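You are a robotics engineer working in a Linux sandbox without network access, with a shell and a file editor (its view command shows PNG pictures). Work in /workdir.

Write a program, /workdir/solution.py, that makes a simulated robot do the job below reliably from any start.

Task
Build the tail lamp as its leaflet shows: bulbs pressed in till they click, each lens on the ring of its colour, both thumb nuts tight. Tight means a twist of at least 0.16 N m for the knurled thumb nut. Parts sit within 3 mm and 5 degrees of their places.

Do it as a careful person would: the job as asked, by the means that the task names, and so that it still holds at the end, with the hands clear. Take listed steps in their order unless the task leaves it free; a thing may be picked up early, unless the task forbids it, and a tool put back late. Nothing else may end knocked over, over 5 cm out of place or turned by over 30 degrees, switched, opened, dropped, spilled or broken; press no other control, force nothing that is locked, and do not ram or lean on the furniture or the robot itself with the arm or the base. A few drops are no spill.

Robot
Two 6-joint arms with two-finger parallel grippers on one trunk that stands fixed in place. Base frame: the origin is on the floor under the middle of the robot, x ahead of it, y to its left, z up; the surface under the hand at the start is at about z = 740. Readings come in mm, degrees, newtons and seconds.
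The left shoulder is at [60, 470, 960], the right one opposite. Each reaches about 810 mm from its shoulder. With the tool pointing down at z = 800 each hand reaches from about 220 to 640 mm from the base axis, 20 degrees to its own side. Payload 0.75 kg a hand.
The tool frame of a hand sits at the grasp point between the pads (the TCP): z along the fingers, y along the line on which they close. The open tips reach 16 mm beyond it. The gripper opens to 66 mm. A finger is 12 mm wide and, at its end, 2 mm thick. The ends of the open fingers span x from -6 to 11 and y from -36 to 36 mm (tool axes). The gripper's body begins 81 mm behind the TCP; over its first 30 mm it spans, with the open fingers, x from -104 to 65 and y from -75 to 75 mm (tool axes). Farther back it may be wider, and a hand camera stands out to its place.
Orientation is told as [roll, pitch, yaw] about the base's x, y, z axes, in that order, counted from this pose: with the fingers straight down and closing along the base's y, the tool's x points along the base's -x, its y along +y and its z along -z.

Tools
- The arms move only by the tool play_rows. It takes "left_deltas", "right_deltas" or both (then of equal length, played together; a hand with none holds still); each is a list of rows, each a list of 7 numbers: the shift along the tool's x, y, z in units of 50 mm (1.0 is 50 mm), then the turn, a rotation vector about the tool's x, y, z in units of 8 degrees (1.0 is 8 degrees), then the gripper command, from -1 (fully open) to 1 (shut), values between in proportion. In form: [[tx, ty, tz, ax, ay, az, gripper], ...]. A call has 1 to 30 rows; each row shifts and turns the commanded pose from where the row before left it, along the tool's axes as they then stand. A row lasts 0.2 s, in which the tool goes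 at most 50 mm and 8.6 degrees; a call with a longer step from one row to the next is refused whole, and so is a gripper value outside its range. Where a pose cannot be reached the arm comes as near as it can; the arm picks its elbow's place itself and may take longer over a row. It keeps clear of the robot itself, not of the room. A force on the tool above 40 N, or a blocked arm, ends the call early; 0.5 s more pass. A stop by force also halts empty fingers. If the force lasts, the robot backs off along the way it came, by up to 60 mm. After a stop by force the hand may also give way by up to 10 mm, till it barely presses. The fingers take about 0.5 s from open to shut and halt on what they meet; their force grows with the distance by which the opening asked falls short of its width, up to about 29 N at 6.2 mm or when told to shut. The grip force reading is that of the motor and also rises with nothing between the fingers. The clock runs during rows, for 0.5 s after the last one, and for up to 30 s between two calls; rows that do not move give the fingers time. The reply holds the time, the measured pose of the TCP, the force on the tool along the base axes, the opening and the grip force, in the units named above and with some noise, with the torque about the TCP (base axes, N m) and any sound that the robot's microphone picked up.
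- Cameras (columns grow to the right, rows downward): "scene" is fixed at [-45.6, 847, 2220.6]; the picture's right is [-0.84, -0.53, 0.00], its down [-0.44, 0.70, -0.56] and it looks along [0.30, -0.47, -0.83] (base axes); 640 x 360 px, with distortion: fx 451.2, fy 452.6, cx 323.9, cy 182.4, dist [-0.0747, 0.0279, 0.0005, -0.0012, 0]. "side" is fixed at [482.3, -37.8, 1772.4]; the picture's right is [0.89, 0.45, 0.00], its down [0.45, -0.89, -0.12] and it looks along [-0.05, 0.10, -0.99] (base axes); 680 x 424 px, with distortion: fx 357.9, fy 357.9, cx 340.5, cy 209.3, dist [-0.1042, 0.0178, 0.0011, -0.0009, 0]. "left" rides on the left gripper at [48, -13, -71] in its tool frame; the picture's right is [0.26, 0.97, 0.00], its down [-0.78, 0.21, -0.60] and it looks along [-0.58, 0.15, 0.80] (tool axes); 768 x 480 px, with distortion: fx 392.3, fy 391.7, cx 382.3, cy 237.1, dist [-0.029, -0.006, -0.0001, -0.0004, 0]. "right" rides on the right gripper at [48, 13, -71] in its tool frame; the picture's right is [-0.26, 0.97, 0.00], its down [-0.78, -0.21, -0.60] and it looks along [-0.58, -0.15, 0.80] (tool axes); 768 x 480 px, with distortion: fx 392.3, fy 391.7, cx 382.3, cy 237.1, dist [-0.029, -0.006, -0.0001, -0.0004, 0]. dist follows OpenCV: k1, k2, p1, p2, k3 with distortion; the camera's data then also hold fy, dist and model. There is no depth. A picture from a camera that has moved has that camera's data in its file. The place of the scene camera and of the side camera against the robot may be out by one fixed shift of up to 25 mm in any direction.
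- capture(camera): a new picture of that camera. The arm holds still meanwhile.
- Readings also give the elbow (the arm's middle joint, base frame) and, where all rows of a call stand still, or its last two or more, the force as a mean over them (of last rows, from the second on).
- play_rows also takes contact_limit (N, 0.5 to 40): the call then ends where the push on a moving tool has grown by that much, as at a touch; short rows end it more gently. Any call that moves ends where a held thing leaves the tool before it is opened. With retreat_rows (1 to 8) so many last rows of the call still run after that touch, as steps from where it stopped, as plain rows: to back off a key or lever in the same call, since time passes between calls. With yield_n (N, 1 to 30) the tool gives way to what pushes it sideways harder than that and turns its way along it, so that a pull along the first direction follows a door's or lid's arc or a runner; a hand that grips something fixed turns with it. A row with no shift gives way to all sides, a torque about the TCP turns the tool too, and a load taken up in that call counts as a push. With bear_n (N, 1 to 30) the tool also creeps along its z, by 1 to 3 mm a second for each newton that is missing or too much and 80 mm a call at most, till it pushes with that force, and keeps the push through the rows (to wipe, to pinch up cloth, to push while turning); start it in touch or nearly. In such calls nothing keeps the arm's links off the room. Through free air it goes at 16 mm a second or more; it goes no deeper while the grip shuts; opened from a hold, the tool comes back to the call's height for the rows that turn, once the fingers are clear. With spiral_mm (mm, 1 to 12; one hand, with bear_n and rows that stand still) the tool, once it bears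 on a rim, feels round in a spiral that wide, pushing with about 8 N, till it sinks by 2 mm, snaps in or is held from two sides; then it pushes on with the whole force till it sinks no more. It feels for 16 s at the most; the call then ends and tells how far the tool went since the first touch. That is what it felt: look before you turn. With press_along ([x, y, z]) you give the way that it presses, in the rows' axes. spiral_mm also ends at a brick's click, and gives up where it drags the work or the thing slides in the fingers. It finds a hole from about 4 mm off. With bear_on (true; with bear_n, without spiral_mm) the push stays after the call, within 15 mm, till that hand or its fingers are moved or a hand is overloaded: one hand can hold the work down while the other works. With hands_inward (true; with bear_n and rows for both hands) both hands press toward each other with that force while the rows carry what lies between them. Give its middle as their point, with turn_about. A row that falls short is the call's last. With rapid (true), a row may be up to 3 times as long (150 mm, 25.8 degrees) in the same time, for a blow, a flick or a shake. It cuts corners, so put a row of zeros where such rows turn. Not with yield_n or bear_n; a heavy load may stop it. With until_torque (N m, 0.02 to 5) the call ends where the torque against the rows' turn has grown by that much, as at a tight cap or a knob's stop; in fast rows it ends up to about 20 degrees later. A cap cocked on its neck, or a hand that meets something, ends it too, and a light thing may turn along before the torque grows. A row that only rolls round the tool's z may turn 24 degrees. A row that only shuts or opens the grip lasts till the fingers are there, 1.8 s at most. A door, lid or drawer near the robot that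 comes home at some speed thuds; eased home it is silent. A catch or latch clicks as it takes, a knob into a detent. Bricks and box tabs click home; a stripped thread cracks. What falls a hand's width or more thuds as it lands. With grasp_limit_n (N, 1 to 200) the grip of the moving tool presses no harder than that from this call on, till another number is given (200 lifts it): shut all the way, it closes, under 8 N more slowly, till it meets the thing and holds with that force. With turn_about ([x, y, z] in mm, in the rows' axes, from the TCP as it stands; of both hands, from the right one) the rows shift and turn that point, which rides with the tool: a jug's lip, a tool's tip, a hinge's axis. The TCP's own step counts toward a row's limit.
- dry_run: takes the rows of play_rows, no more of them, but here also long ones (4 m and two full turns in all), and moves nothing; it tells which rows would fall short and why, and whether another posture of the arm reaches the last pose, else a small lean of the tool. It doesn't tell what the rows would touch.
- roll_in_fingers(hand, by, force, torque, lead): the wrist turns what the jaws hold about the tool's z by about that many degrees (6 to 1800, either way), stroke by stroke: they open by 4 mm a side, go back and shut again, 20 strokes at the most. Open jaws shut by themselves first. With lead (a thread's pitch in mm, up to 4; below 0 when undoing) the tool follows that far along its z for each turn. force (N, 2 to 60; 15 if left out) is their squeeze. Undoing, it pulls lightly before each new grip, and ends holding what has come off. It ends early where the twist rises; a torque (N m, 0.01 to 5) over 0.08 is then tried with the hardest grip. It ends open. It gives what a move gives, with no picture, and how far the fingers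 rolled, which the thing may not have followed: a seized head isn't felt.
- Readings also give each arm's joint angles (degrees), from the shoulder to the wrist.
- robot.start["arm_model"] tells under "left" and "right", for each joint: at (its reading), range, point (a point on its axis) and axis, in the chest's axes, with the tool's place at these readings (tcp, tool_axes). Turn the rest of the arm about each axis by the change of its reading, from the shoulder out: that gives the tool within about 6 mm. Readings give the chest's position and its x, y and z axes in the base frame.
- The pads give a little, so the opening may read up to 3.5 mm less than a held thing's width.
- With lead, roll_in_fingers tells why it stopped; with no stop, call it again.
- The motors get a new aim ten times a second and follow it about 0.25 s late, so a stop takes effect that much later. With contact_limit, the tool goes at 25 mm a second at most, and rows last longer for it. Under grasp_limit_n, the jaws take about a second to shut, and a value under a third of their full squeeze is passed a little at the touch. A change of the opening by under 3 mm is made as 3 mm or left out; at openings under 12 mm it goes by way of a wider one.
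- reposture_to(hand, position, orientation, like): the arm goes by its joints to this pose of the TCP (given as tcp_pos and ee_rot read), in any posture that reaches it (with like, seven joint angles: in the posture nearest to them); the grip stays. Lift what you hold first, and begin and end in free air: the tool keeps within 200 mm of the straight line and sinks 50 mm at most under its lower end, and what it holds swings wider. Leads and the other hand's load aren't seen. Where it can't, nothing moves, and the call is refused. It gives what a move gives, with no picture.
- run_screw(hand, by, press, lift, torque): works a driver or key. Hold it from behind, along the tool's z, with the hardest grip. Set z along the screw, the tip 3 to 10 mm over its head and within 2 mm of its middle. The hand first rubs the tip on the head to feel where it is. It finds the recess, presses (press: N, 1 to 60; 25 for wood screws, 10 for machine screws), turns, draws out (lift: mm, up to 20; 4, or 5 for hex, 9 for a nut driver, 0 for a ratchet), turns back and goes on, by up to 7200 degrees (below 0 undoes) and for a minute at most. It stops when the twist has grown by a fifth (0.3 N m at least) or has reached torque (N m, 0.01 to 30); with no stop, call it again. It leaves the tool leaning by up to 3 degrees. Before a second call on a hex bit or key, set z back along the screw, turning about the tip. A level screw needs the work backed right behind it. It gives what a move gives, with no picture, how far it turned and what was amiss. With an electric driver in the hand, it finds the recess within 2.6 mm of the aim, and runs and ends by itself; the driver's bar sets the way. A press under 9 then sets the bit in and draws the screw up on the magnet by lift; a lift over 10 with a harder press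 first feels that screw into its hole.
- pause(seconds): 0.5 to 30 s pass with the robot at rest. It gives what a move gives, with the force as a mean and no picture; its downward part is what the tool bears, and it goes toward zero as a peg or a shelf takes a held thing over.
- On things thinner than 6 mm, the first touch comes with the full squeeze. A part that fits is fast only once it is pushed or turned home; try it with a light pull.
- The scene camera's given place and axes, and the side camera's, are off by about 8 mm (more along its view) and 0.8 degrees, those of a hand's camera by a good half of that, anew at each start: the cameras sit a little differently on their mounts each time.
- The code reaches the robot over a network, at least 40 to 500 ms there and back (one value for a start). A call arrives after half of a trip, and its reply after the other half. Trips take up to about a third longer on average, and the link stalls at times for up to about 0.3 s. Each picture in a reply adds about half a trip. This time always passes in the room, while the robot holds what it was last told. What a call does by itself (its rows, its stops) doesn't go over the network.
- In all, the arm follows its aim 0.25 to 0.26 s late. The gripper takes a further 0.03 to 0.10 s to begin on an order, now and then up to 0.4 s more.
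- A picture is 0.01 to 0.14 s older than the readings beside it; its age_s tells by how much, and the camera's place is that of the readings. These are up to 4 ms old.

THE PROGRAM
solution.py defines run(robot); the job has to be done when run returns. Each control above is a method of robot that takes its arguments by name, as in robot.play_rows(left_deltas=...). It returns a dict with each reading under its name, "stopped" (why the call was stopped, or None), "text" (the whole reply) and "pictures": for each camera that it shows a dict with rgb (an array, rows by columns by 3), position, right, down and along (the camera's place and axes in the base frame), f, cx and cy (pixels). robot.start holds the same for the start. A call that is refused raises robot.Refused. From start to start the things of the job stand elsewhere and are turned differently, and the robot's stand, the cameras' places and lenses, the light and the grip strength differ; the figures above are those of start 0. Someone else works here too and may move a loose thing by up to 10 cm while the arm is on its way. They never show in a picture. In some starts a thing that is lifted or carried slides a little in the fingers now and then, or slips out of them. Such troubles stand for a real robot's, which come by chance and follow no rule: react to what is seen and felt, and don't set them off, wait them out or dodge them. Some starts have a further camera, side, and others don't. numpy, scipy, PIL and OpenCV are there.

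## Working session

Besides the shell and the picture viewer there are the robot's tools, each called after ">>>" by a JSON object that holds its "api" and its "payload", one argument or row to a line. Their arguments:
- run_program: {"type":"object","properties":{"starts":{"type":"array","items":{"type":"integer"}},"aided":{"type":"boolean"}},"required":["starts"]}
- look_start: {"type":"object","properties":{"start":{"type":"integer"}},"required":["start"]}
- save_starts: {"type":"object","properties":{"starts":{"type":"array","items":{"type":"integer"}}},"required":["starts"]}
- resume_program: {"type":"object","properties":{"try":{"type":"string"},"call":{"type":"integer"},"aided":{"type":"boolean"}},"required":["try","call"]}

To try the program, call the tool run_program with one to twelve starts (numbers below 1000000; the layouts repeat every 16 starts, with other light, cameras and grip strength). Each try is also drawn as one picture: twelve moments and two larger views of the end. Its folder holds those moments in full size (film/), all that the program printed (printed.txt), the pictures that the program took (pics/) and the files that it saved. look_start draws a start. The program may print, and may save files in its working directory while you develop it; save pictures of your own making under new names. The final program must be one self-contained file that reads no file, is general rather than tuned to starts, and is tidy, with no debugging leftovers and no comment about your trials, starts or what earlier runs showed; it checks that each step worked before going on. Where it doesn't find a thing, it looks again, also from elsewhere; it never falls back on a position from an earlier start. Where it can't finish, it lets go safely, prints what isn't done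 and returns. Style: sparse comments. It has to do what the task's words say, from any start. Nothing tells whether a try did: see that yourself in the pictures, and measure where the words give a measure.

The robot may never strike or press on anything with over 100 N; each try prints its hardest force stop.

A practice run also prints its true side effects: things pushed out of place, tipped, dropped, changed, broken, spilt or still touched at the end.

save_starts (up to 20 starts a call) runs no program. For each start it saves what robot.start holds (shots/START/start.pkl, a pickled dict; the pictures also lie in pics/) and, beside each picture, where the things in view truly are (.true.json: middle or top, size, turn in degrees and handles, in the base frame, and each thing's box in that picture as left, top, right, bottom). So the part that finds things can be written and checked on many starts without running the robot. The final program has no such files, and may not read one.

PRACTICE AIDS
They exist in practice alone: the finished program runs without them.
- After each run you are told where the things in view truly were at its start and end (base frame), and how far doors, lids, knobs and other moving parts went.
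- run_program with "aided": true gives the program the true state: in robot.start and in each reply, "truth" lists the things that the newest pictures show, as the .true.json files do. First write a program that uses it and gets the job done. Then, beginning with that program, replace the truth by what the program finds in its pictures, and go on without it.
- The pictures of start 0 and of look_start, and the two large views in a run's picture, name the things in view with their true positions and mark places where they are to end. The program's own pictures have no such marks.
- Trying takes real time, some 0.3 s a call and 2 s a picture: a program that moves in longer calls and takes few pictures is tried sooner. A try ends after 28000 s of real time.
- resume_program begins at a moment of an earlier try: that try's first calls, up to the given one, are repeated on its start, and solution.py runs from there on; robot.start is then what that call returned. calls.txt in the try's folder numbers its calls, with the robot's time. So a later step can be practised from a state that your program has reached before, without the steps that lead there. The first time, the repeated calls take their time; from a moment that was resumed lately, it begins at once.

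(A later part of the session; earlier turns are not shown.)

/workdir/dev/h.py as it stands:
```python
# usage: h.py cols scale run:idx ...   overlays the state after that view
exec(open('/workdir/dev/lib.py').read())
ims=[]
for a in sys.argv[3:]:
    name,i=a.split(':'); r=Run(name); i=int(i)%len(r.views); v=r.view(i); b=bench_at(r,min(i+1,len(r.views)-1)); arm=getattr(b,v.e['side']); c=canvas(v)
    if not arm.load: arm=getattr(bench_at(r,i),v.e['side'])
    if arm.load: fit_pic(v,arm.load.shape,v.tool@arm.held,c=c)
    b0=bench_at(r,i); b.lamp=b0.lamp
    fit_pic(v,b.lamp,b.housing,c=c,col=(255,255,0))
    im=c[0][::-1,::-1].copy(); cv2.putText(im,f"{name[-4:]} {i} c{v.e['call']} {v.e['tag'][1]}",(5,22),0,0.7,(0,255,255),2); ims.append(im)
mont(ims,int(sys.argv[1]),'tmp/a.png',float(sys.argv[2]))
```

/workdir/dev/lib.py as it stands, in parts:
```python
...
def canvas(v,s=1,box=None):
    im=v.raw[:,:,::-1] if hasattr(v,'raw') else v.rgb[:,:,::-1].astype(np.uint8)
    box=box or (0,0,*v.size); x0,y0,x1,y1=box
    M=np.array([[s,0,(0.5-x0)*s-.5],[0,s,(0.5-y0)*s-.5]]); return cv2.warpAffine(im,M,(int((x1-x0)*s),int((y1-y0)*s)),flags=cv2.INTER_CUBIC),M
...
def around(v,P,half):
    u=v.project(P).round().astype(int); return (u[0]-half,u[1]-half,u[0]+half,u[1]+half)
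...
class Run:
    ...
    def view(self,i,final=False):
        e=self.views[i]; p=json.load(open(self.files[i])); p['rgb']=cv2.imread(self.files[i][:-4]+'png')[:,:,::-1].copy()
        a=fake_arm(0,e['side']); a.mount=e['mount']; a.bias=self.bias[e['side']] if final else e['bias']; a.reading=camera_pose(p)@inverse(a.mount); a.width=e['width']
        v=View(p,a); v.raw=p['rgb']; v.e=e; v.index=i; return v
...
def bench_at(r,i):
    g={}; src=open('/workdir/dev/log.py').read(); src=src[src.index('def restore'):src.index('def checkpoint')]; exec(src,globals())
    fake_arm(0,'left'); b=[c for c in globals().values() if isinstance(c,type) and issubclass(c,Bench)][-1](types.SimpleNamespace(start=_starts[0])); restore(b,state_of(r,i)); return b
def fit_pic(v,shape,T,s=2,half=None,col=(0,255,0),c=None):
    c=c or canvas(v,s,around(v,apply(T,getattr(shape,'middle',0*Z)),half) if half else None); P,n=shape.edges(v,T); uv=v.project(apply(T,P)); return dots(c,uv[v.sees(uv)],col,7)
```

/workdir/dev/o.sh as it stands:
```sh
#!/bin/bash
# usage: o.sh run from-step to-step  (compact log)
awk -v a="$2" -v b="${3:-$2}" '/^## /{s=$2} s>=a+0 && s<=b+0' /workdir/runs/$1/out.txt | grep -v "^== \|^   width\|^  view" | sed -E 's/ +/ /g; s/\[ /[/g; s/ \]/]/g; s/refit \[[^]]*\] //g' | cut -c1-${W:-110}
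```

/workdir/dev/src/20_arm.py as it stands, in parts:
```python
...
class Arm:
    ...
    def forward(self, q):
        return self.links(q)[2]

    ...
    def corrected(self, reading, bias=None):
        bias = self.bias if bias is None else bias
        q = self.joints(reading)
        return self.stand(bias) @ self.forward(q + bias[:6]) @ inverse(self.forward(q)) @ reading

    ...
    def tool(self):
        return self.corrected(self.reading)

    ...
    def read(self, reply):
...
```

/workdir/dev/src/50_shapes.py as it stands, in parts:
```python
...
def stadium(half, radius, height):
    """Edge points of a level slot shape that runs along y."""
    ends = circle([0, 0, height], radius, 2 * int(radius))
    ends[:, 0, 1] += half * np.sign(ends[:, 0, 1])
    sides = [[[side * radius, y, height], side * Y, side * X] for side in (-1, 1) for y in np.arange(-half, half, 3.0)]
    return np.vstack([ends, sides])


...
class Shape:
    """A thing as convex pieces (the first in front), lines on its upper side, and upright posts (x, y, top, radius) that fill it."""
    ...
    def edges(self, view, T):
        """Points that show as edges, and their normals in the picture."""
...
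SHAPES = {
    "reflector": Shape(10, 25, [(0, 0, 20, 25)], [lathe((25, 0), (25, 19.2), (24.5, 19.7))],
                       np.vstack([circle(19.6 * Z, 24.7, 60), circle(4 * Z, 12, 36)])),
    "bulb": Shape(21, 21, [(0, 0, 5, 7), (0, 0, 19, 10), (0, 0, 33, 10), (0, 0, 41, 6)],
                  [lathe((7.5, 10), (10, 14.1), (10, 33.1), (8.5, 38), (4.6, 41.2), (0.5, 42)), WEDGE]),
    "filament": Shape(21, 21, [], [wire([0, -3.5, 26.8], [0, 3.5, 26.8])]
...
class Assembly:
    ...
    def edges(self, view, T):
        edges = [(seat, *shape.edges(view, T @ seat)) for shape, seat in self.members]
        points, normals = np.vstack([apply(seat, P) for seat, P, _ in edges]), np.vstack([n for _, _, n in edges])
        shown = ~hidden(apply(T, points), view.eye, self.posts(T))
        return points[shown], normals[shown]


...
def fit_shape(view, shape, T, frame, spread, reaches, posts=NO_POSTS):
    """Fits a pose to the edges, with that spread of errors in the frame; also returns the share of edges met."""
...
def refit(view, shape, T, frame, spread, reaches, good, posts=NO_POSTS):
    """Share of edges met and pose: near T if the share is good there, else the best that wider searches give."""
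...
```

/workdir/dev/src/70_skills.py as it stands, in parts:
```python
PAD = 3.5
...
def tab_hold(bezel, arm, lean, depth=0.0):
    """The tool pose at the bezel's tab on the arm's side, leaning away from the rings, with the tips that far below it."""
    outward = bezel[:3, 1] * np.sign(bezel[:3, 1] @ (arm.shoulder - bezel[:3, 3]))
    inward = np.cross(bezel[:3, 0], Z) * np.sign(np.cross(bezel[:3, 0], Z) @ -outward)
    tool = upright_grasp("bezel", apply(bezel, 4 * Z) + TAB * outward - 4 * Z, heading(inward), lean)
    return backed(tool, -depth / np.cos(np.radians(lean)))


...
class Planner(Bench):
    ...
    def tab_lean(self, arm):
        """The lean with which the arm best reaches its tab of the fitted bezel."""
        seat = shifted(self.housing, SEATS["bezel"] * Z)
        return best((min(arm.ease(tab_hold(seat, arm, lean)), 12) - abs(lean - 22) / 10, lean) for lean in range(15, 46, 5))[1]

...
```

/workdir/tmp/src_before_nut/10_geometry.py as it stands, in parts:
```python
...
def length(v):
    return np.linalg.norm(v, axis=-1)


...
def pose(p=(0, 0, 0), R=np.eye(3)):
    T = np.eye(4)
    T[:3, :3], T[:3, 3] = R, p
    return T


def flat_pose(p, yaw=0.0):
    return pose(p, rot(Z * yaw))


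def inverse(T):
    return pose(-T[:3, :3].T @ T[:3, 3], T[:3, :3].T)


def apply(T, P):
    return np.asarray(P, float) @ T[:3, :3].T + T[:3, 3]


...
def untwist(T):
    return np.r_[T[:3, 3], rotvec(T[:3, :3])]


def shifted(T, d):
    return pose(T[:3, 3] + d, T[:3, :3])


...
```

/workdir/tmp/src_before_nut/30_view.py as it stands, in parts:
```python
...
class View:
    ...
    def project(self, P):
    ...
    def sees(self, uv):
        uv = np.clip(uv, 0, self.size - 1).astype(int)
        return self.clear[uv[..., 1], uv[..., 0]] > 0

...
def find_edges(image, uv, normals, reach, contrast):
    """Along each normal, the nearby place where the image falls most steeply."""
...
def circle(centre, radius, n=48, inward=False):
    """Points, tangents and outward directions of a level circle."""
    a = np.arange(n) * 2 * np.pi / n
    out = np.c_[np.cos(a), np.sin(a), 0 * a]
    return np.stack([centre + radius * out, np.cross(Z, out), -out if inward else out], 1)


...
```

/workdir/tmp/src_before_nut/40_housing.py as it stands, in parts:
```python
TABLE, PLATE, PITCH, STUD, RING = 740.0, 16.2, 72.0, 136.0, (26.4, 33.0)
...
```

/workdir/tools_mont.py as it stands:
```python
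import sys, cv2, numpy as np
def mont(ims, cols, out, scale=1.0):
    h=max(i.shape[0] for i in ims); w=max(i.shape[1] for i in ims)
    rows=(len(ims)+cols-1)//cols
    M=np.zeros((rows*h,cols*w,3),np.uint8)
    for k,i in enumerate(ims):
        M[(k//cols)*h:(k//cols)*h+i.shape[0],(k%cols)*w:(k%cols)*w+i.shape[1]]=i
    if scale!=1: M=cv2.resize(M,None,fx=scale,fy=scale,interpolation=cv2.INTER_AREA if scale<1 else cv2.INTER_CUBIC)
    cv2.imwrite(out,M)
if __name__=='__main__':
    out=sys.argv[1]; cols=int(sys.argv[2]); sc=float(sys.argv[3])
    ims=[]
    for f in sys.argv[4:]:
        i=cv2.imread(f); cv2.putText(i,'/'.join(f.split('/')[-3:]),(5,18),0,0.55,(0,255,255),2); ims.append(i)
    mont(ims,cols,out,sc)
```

```bash
cd /workdir; W=170 dev/o.sh 028_start44 10 10 | head -48; echo; W=170 dev/o.sh 027_start38 10 10 | tail -22;  python dev/h.py 2 0.8 028:8 028:9 028:10 028:11
```

```text
## 10 bezel
 plan 5.4 right 15.000000000427692
 spot bezel None 0.85 0.85 [0.73 0.17 -0.44]
 spot bezel None 0.77 0.77 [0.22 -0.1 0.63]
 grasp error [0.05 0.81 0. 0.27 0.04 0.37] [-0.1 -0.1 -0.3]
 lamp 0.79 [-0.44 -2.64 -0.51 0.03 0.04 0.7]
 watch 0.82 5 [-0.43 0.19 1.66 -0.06 3.34 -0.03] [63.73 80.21]
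 watch 0.83 1 [-0.56 -0.69 -0.18 -0.19 0.07 -0.15] [98.55 116.49]
 watch 0.82 1 [1.16 0.28 -0.5 -0.21 0.27 0.5] [99.99 116.99]
 watch 0.77 40 [0.57 -1.24 -0.41 -0.07 -0.02 -0.2] [100.32 117.23]
 watch 0.78 40 [-0.86 0.45 -0.13 -0.28 -0.04 0.23] [100.84 117.57]
 grasp error [-0.61 0.34 -0.53 0.01 0.08 -0.08] [-3.8 2.4 1.]
 slope [3.52 -0.25 -0.01]
 in hand 0.9 [6.53 2.06 -14.7 12.61 -2.89 1.98]
 in hand 0.88 [0.05 -1. -8.01 -3.77 -0.1 -0.21]
 holes [array([1.78, 2.17, -10.62]), array([17.59, -0.45, 8.14])] [43.03 22.12]
 both 78 [-1.74 3.48 -5.64] [0.31 0.32 1.72] [0.7 -1.5 2.] [1.3 -0.5 -0.6]
 both 68 [-0.39 0.84 -1.96] [0.16 0.15 0.49] [4.4 -3.4 1.2] [0.8 1.6 -0.4]
 both 58 [-0.39 0.83 -1.96] [1.76 -2.85 1.05] [0.7 -1.3 1.7] [0.9 0.6 0.6]
 both 48 [-0.44 0.35 -1.17] [2.92 -3.46 2.38] [0.8 -0.7 0.3] [2. 2.1 1.1]
 both 42 [-0.67 0.54 -2.96] [1.33 -3.17 0.27] [-0.6 -0.1 4.5] [-3.8 -0.8 1.5]
 both 38 [-2.44 1.43 -6.59] [1. -1.31 -0.33] [-1. 3.4 12.9] [1.4 0.9 -1.]
 both 27 [-4.09 3.71 -16.12] [-2.89 1.11 -0.78] [-5. 6.1 20.7] [0. -0.8 1.]
 both 40 [-2.51 3.52 -3.68] [2.45 0.13 2.22] [2. -1.2 11.5] [2.7 3.5 -5.7]
 both 38 [-3.63 2.18 -5.69] [-0.37 -0.39 -0.58] [7. -5.1 10.6] [0.1 -0.2 -1.6]
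 both 27 [-3.62 1.95 -15.85] [-1.11 0.14 -0.48] [-0.5 2.2 21.] [-0.8 -1.4 2.5]
 both 40 [-2.33 1.54 -3.07] [1.65 -0.77 2.22] [2.1 -1.9 12.6] [2.3 2.7 -6.5]
 both 38 [0.07 3.22 -5.14] [1.03 -1.91 0.1] [2.6 -3.3 11.5] [-1. 1.4 -2.7]
 both 27 [-1.51 4.23 -15.4] [-1.22 0.22 -0.46] [-9.8 8.4 22.9] [-1.2 0.2 0.3]
 both 40 [0.35 3.79 -2.9] [2.27 -1.15 2.52] [0.4 -3.2 11.] [1.3 3.7 -6.4]
 both 38 [0.48 1.54 -4.75] [-0.08 -0.38 -0.02] [-4.7 3.9 13.1] [1.2 0.6 -3.4]
 both 27 [-3.68 4.61 -15.48] [-3.29 3.09 -1.89] [-8.8 8.3 23.1] [-1.9 -0.1 1.9]
 both 40 [-1.39 3.06 -2.91] [-1.05 0.86 1.08] [6.3 -4. 11.2] [2.3 1.6 -5.8]
 both 38 [-0.43 0.22 -4.88] [0.97 -2.88 -0.74] [-2.1 2.8 17.5] [-0.1 4.4 -1.5]
 both 27 [-5.08 5.6 -15.59] [-2.22 2.77 -0.95] [-8.1 8.4 24.1] [-1.2 1.1 2.1]
 both 40 [2.31 1.81 -2.97] [2.44 -1.66 1.63] [1.6 -4.6 3.4] [0.8 2.7 -5.4]
 both 38 [2.63 5.17 -4.78] [0.11 0.96 0.41] [-6.3 4.1 14.7] [0.1 0.1 -0.4]
 both 27 [-0.4 6.56 -15.05] [-0.95 3.32 -0.16] [-6.4 7.6 25.1] [-1.4 -0.6 2.3]
 both 40 [0.77 5.65 -2.7] [0.72 1.96 1.3] [5.5 -6.9 12.5] [-0.5 0.2 -5.5]
 both 38 [-0.39 2.62 -4.63] [-0.45 1.62 0.06] [1.3 -3.5 13.4] [-0.7 -1.5 -3.]
 both 27 [-1.49 3.35 -15.43] [-2.12 2.62 -0.31] [-5.5 7.5 25.6] [-2.2 -3. 1.7]
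 both 40 [-0.79 2.95 -2.85] [0.28 1.59 1.38] [1.7 -3.1 13.5] [1.9 2. -5.3]
 both 38 [0.9 2.94 -4.74] [0.42 -1.09 -0.8] [-2.6 1.2 17.9] [-0.2 4. -1.8]
 both 27 [-0.67 4.27 -15.29] [-0.78 0.67 -0.83] [-7.3 6.1 25.4] [-0.9 0.8 1.1]
 both 40 [-0.21 4.11 -2.66] [-0.32 -0.06 1.42] [0.8 -4. 13.1] [0.6 2.2 -6.2]
!! trouble: the bezel does not go over the studs
GAVE UP bezel the bezel does not go over the studs

 grasp error [-0.45 -0.28 -0.89 0.26 -0.19 -0.21] [-2.8 1.1 0.1]
 lamp 0.88 [0.02 0.86 -0.1 -0.02 0.02 -0.08]
 watch 0.85 1 [1.83 0.59 0.03 -0.04 0.22 0.21] [80.83 77.31]
 watch 0.82 1 [-0.32 0.1 -0.03 -0.01 -0.11 0.16] [103.1 98.45]
 watch 0.85 1 [-1.02 0.29 0.81 0.3 -0.3 -0.] [105.8 104.91]
 watch 0.79 40 [0.38 -0.61 -0.28 -0.21 0.15 0.01] [105.92 104.34]
 watch 0.76 40 [0.5 0.34 -1.12 0.16 0.3 -0.07] [106.8 103.8]
 grasp error [0.26 0.59 0.79 0.45 -0.16 -0.13] [-2.1 -0.5 -0.4]
 slope [-0.63 -0.02 -0.01]
 in hand 0.92 [-0.89 0.82 -0.34 1.02 -0.13 -0.17]
 in hand 0.88 [-0.06 0.67 -0.77 -0.03 0.1 -0.05]
 holes [array([19.26, 0.31, 4.74]), array([14.02, -0.49, 5.42])] [22.77 21.97]
 both 78 [-1.67 -0.55 -2.05] [0.08 -0.78 -0.86] [-0.4 0.2 2.6] [1.6 -0.3 -1.3]
 both 68 [-0.77 -0.03 -1.5] [0.32 -0.59 -1.32] [0.6 0.3 0.8] [-0.2 -1.1 0.3]
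 both 58 [-1.46 0.18 -1.63] [-0.81 -0.2 -1.04] [0.4 0.5 1.5] [0.8 0.1 0.]
 both 48 [-0.86 -0.6 -1.59] [0.16 -0.75 -0.89] [-0.6 1.2 0.8] [0.7 -1.1 -0.8]
 both 42 [1.17 -0.12 -0.04] [2.09 -0.31 0.63] [-0.8 0.8 0.1] [-4.1 -2.9 2.3]
 both 38 [0.44 -0.38 -0.45] [0.7 -0.8 0.96] [-1.8 0.2 0.3] [1. 1.5 -0.5]
 both 27 [0.32 0.61 -1.11] [0.37 0.13 -1.6] [-1.5 0.4 0.4] [-2.4 -1. 0.3]
 both [22.77 21.97] [0.1 0.12 -1.18] [-0.26 -0.27 -1.44] [-1.9 1.1 0.6] [-1.3 -0.5 0.9]
 lamp 0.76 [-0.79 -1.75 -0.37 -0.01 0.01 0.18]
 seated 0.82 [0.55 0.05 -0.63 0.25 0.22 -0.]
```

View /workdir/tmp/a.png

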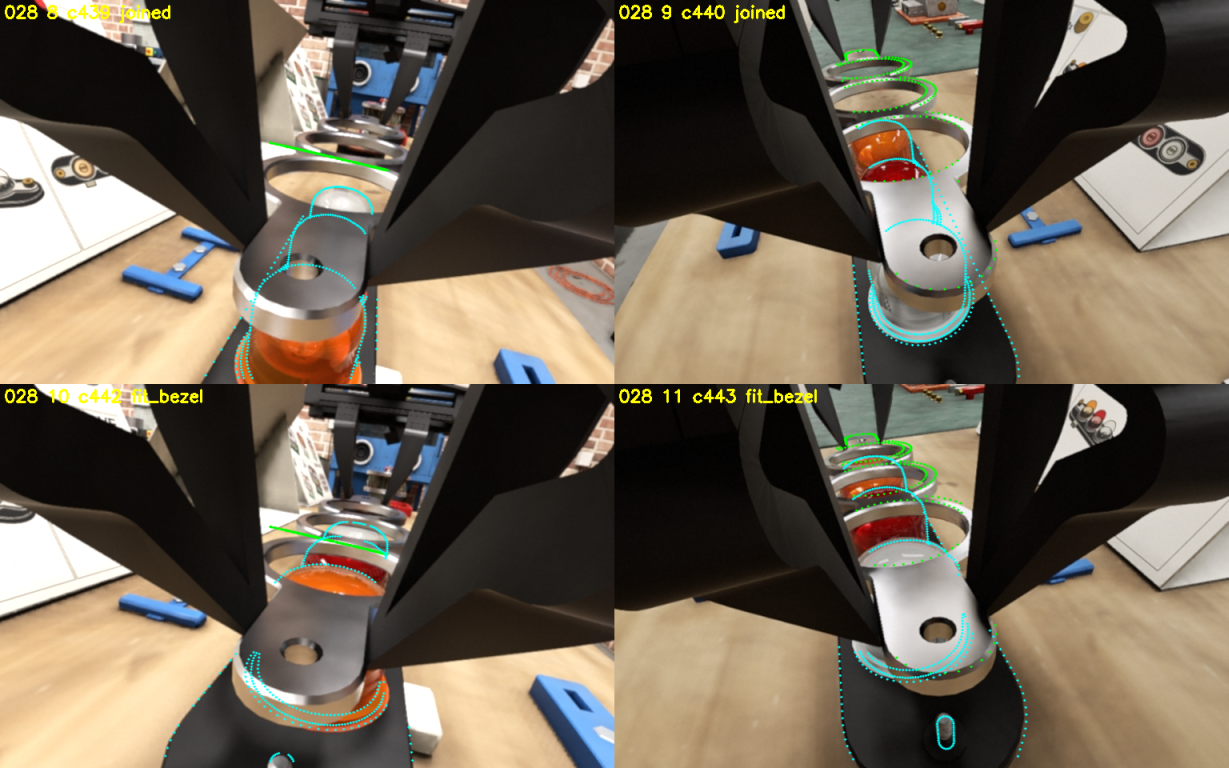

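```bash
cd /workdir && cat > tmp/t.py <<'E'
exec(open('/workdir/dev/lib.py').read())
def tabshape(r1=13.3,z1=8,rh=5,r2=14.3,z2=7):
    L=[e[e[:,0,1]>-24] for e in (stadium(30,r1,z1)-[[0,30,0],[0,0,0],[0,0,0]],stadium(30,r2,z2)-[[0,30,0],[0,0,0],[0,0,0]])]
    return Shape(4,15,[],lines=np.vstack([*L,circle(8*Z,rh,24,True)]))
ims=[]
for name,i in (('028',8),('028',9),('027',8),('027',9)):
    r=Run(name); v=r.view(i); b=bench_at(r,i); arm=getattr(b,v.e['side'])
    T=v.tool@arm.held
    if (name,i)==('028',9): T=v.tool@getattr(bench_at(r,i+1),v.e['side']).held
    T=min((T@flat_pose([0,0,0],a)@pose(STUD*Y) for a in (0,180)),key=lambda A:length((A-v.tool)[:3,3]))
    sh=tabshape(); F,s=fit_shape(v,sh,T,T,[2,2,2,1,1,1],(2,1.2,0.8,0.5)); print(name,i,s,untwist(inverse(T)@F),(inverse(v.tool)@F)[:3,3])
    c=canvas(v,2,around(v,T[:3,3],115)); fit_pic(v,sh,F,c=c); ims.append(c[0][::-1,::-1].copy())
mont(ims,4,'tmp/a.png',0.8)
E
python tmp/t.py
```

```text
028 8 0.16666666666666666 [ 0.17 -0.15  0.08  0.06 -0.04  0.18] [11.08  1.12  0.93]
028 9 0.6326530612244898 [ 0.44 -0.85 -1.52  0.05 -0.06 -0.  ] [17.27  0.01  9.85]
027 8 0.46938775510204084 [-0.34 -0.33 -0.36 -0.18  0.13  0.  ] [19.25  0.45  7.42]
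027 9 0.225 [ 1.44 -0.75  0.09  0.29 -0.13  0.14] [13.46  0.79  4.88]
```

View /workdir/tmp/a.png

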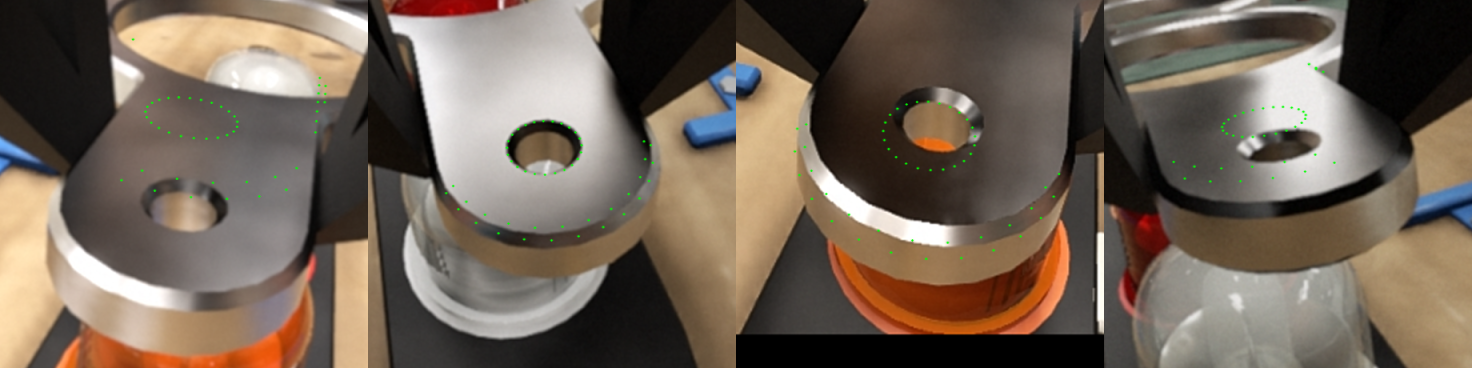

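```bash
cd /workdir && cat > tmp/t.py <<'E'
exec(open('/workdir/dev/lib.py').read())
ims=[]
r=Run('028')
for i in (1,3,4,5,6,7):
    v=r.view(i); b=bench_at(r,i+1); b0=bench_at(r,i); c=canvas(v)
    if i==1: T=[p for p in b0.parts if p.kind=='bezel'][0].pose
    elif i==7: T=b0.right.carried
    else: T=b0.right.tool@b.right.held
    fit_pic(v,SHAPES['bezel'],T,c=c); ims.append(c[0][::-1,::-1][:,130:650].copy())
mont(ims,3,'tmp/a.png',0.9)
print(bench_at(r,2).right.held)
E
python tmp/t.py
```

```text
[[  -0.     -0.97   -0.25 -114.24]
 [  -1.      0.     -0.      0.  ]
 [   0.      0.25   -0.97   43.39]
 [   0.      0.      0.      1.  ]]
```

View /workdir/tmp/a.png

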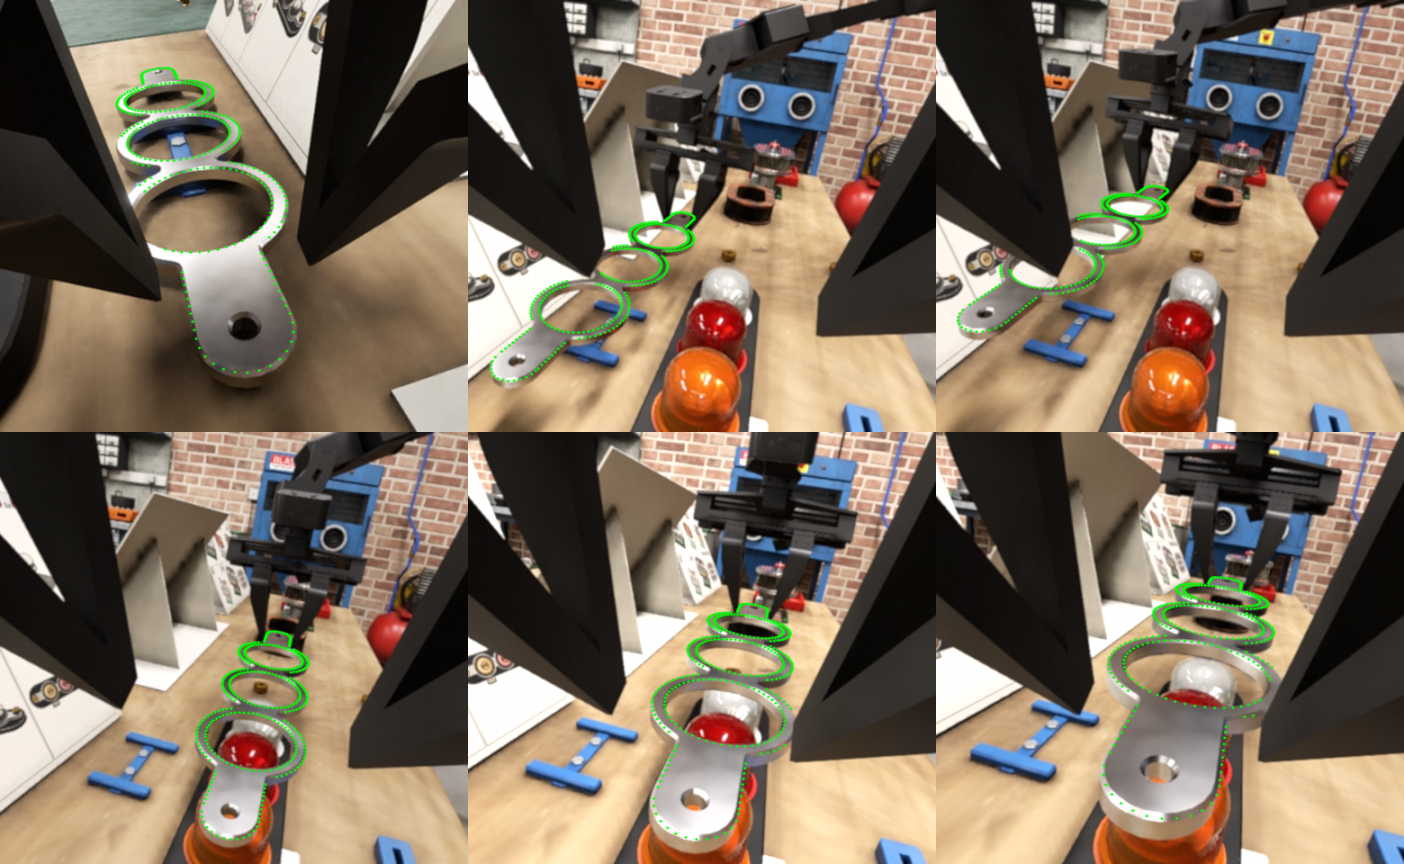

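```bash
cd /workdir && cat > tmp/t.py <<'E'
exec(open('/workdir/dev/lib.py').read())
r=Run('028'); b=bench_at(r,7); a=b.left
for j in r.joints:
    if 430<=j[0]<=441 and j[1]=='left':
        T=a.corrected(a.forward(j[6])); print(j[0],j[2],j[3],j[4],'q',j[6],'slack',j[5]-j[6],'F',j[7],'w',j[9],'pad',apply(T,[PAD,0,10])-[0,0,740]); print('    trim',j[11].ravel())
print(b.tab_lean(a))
E
python tmp/t.py
```

```text
432 move joined 6 q [ 34.65  39.33  67.31  35.75  57.9  -74.59] slack [ 0.04 -0.38 -0.34  0.08 -0.18  0.17] F [-3.6  2.3  0.4] w 44.0 pad [475.82  46.84 155.11]
    trim [-0.2  -0.21 -0.01  0.09  0.02 -0.22 -0.21 -0.33 -0.42  0.21  0.13 -0.15]
434 move joined 4 q [ 36.84  44.18  64.14  35.67  55.29 -73.59] slack [-0.03 -0.41 -0.03  0.3  -0.41 -0.02] F [-3.6  3.3  0.4] w 44.0 pad [474.09  23.46 125.75]
    trim [-0.15 -0.19 -0.07  0.01  0.08 -0.15 -0.14 -0.3  -0.46  0.09  0.16 -0.04]
436 move reach 3 q [ 37.85  47.19  62.09  35.85  53.96 -73.33] slack [-0.04 -0.46  0.02  0.34 -0.32 -0.21] F [-3.8  2.4  1. ] w 44.0 pad [473.53  11.55 107.58]
    trim [-0.15 -0.18  0.05  0.04 -0.01 -0.18 -0.13 -0.28 -0.39  0.14  0.11 -0.08]
437 set_opening squeeze 3 q [ 37.85  47.31  61.92  35.82  53.99 -73.29] slack [-0.05 -0.58  0.19  0.36 -0.36 -0.25] F [-4.49  4.06  0.48] w 29.2 pad [473.82  11.24 107.28]
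    trim [-0.15 -0.19  0.13  0.07 -0.01 -0.18 -0.14 -0.3  -0.34  0.19  0.11 -0.08]
438 move joined 4 q [ 37.78  46.64  61.65  34.97  55.56 -72.02] slack [-0.03 -2.75 -0.09  0.16  0.06 -0.09] F [ 0.7 -0.7 -3.9] w 29.2 pad [472.06  14.04 113.65]
    trim [-0.15 -0.19  0.13  0.07 -0.01 -0.18 -0.14 -0.3  -0.34  0.19  0.11 -0.08]
35
```

```bash
cd /workdir && cat > tmp/t.py <<'E'
exec(open('/workdir/dev/lib.py').read())
import io,contextlib
def arc(r,z,lim,n=60):
    c=circle(z*Z,r,n); return c[c[:,0,1]>lim]
def tabshape(r1=13.3,rh=5,r2=14.5,z2=6.7,z3=1.3,ri=3.8):
    sides=[[[s*r1,y,8],s*Y,s*X] for s in (-1,1) for y in np.arange(-24,0,2.0)]
    return Shape(4,15,[],lines=np.vstack([arc(r1,8,0),sides,arc(r2,z2,0),arc(r2,z3,6),circle(8*Z,rh,24,True),circle(z2*Z,ri,20,True)[11:]]))
data=[]
for name in ('028','027'):
  r=Run(name)
  for i in (8,9,10,11):
    v=r.view(i); b=bench_at(r,2); side=v.e['side']; arm=getattr(b,side)
    if arm.load: held=arm.held
    else: S=shifted(b.housing,19*Z); held=inverse(tab_hold(S,arm,b.tab_lean(arm),3))@S
    T=min((v.tool@held@flat_pose([0,0,0],a)@pose(STUD*Y) for a in (0,180)),key=lambda A:length((A-v.tool)[:3,3]))
    s,F=refit(v,tabshape(),T,T,[1,2,2,3,.7,.7],(1.5,1,0.6,0.5),0.8); print(name,i,side,round(s,2),untwist(inverse(T)@F),(inverse(v.tool)@F)[:3,3]); data.append((v,F))
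p=dict(r1=13.3,rh=5,r2=14.5,z2=6.7,z3=1.3,ri=3.8)
def score(p):
    tot=0
    for v,F in data:
        sh=tabshape(**p); G,_=fit_shape(v,sh,F,F,[1,1,1,2,.7,.7],(0.6,0.4)); P,n=sh.edges(v,G); uv=v.project(apply(G,P)); f,ok=find_edges(v.tones,uv,n,3,3.); ok&=v.sees(uv); tot+=np.sum(ok*np.exp(-length(f-uv)**2/2))/v.sees(uv).sum()
    return tot/len(data)
for it in range(2):
    for k in p:
        if k=='r2': continue
        sc,val=max((score({**p,k:p[k]+d}),p[k]+d) for d in (-.4,-.2,0,.2,.4)); p[k]=round(val,2)
    print(p,sc)
ims=[]
for v,F in data[:2]+data[4:6]:
    sh=tabshape(**p); G,s=fit_shape(v,sh,F,F,[1,1,1,2,.7,.7],(0.6,0.4)); c=canvas(v,2,around(v,F[:3,3],115)); fit_pic(v,sh,G,c=c); ims.append(c[0][::-1,::-1].copy()); print(s)
mont(ims,4,'tmp/a.png',0.8)
E
python tmp/t.py
```

```text
   refit [0.46, 0.99]028 8 left 0.99 [-0.04  0.38 -0.7  -2.95  0.37  0.21] [17.97 -0.04  7.26]
   refit [0.94]028 9 right 0.94 [ 0.37  1.93  1.79  2.82  0.07 -0.04] [18.69  0.37  6.58]
   refit [0.37, 0.98]028 10 left 0.98 [ 0.18  0.24 -1.   -3.52 -0.17 -0.14] [18.04  0.18  7.59]
   refit [0.93]028 11 right 0.93 [0.52 2.3  2.17 4.69 0.15 0.01] [18.96  0.52  6.11]
   refit [0.99]027 8 left 0.99 [-0.25  1.63  2.34  0.93 -0.14  0.12] [18.51 -0.25  4.61]
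   refit [0.99]027 9 right 0.99 [ 0.34  1.76  1.   -1.04  0.21 -0.04] [17.5   0.34  4.07]
   refit [0.95]027 10 left 0.95 [-0.24  1.56  2.2   0.49 -0.21  0.06] [18.5  -0.24  4.76]
   refit [0.98]027 11 right 0.98 [ 0.33  1.72  1.12 -0.33  0.24 -0.04] [17.39  0.33  4.  ]
{'r1': 13.3, 'rh': 4.6, 'r2': 14.5, 'z2': 6.9, 'z3': 1.3, 'ri': 3.6} 0.8213713833072466
{'r1': 13.3, 'rh': 4.6, 'r2': 14.5, 'z2': 6.9, 'z3': 1.1, 'ri': 3.6} 0.8219439783492899
0.9811320754716981
0.9629629629629629
1.0
0.9891304347826086
```

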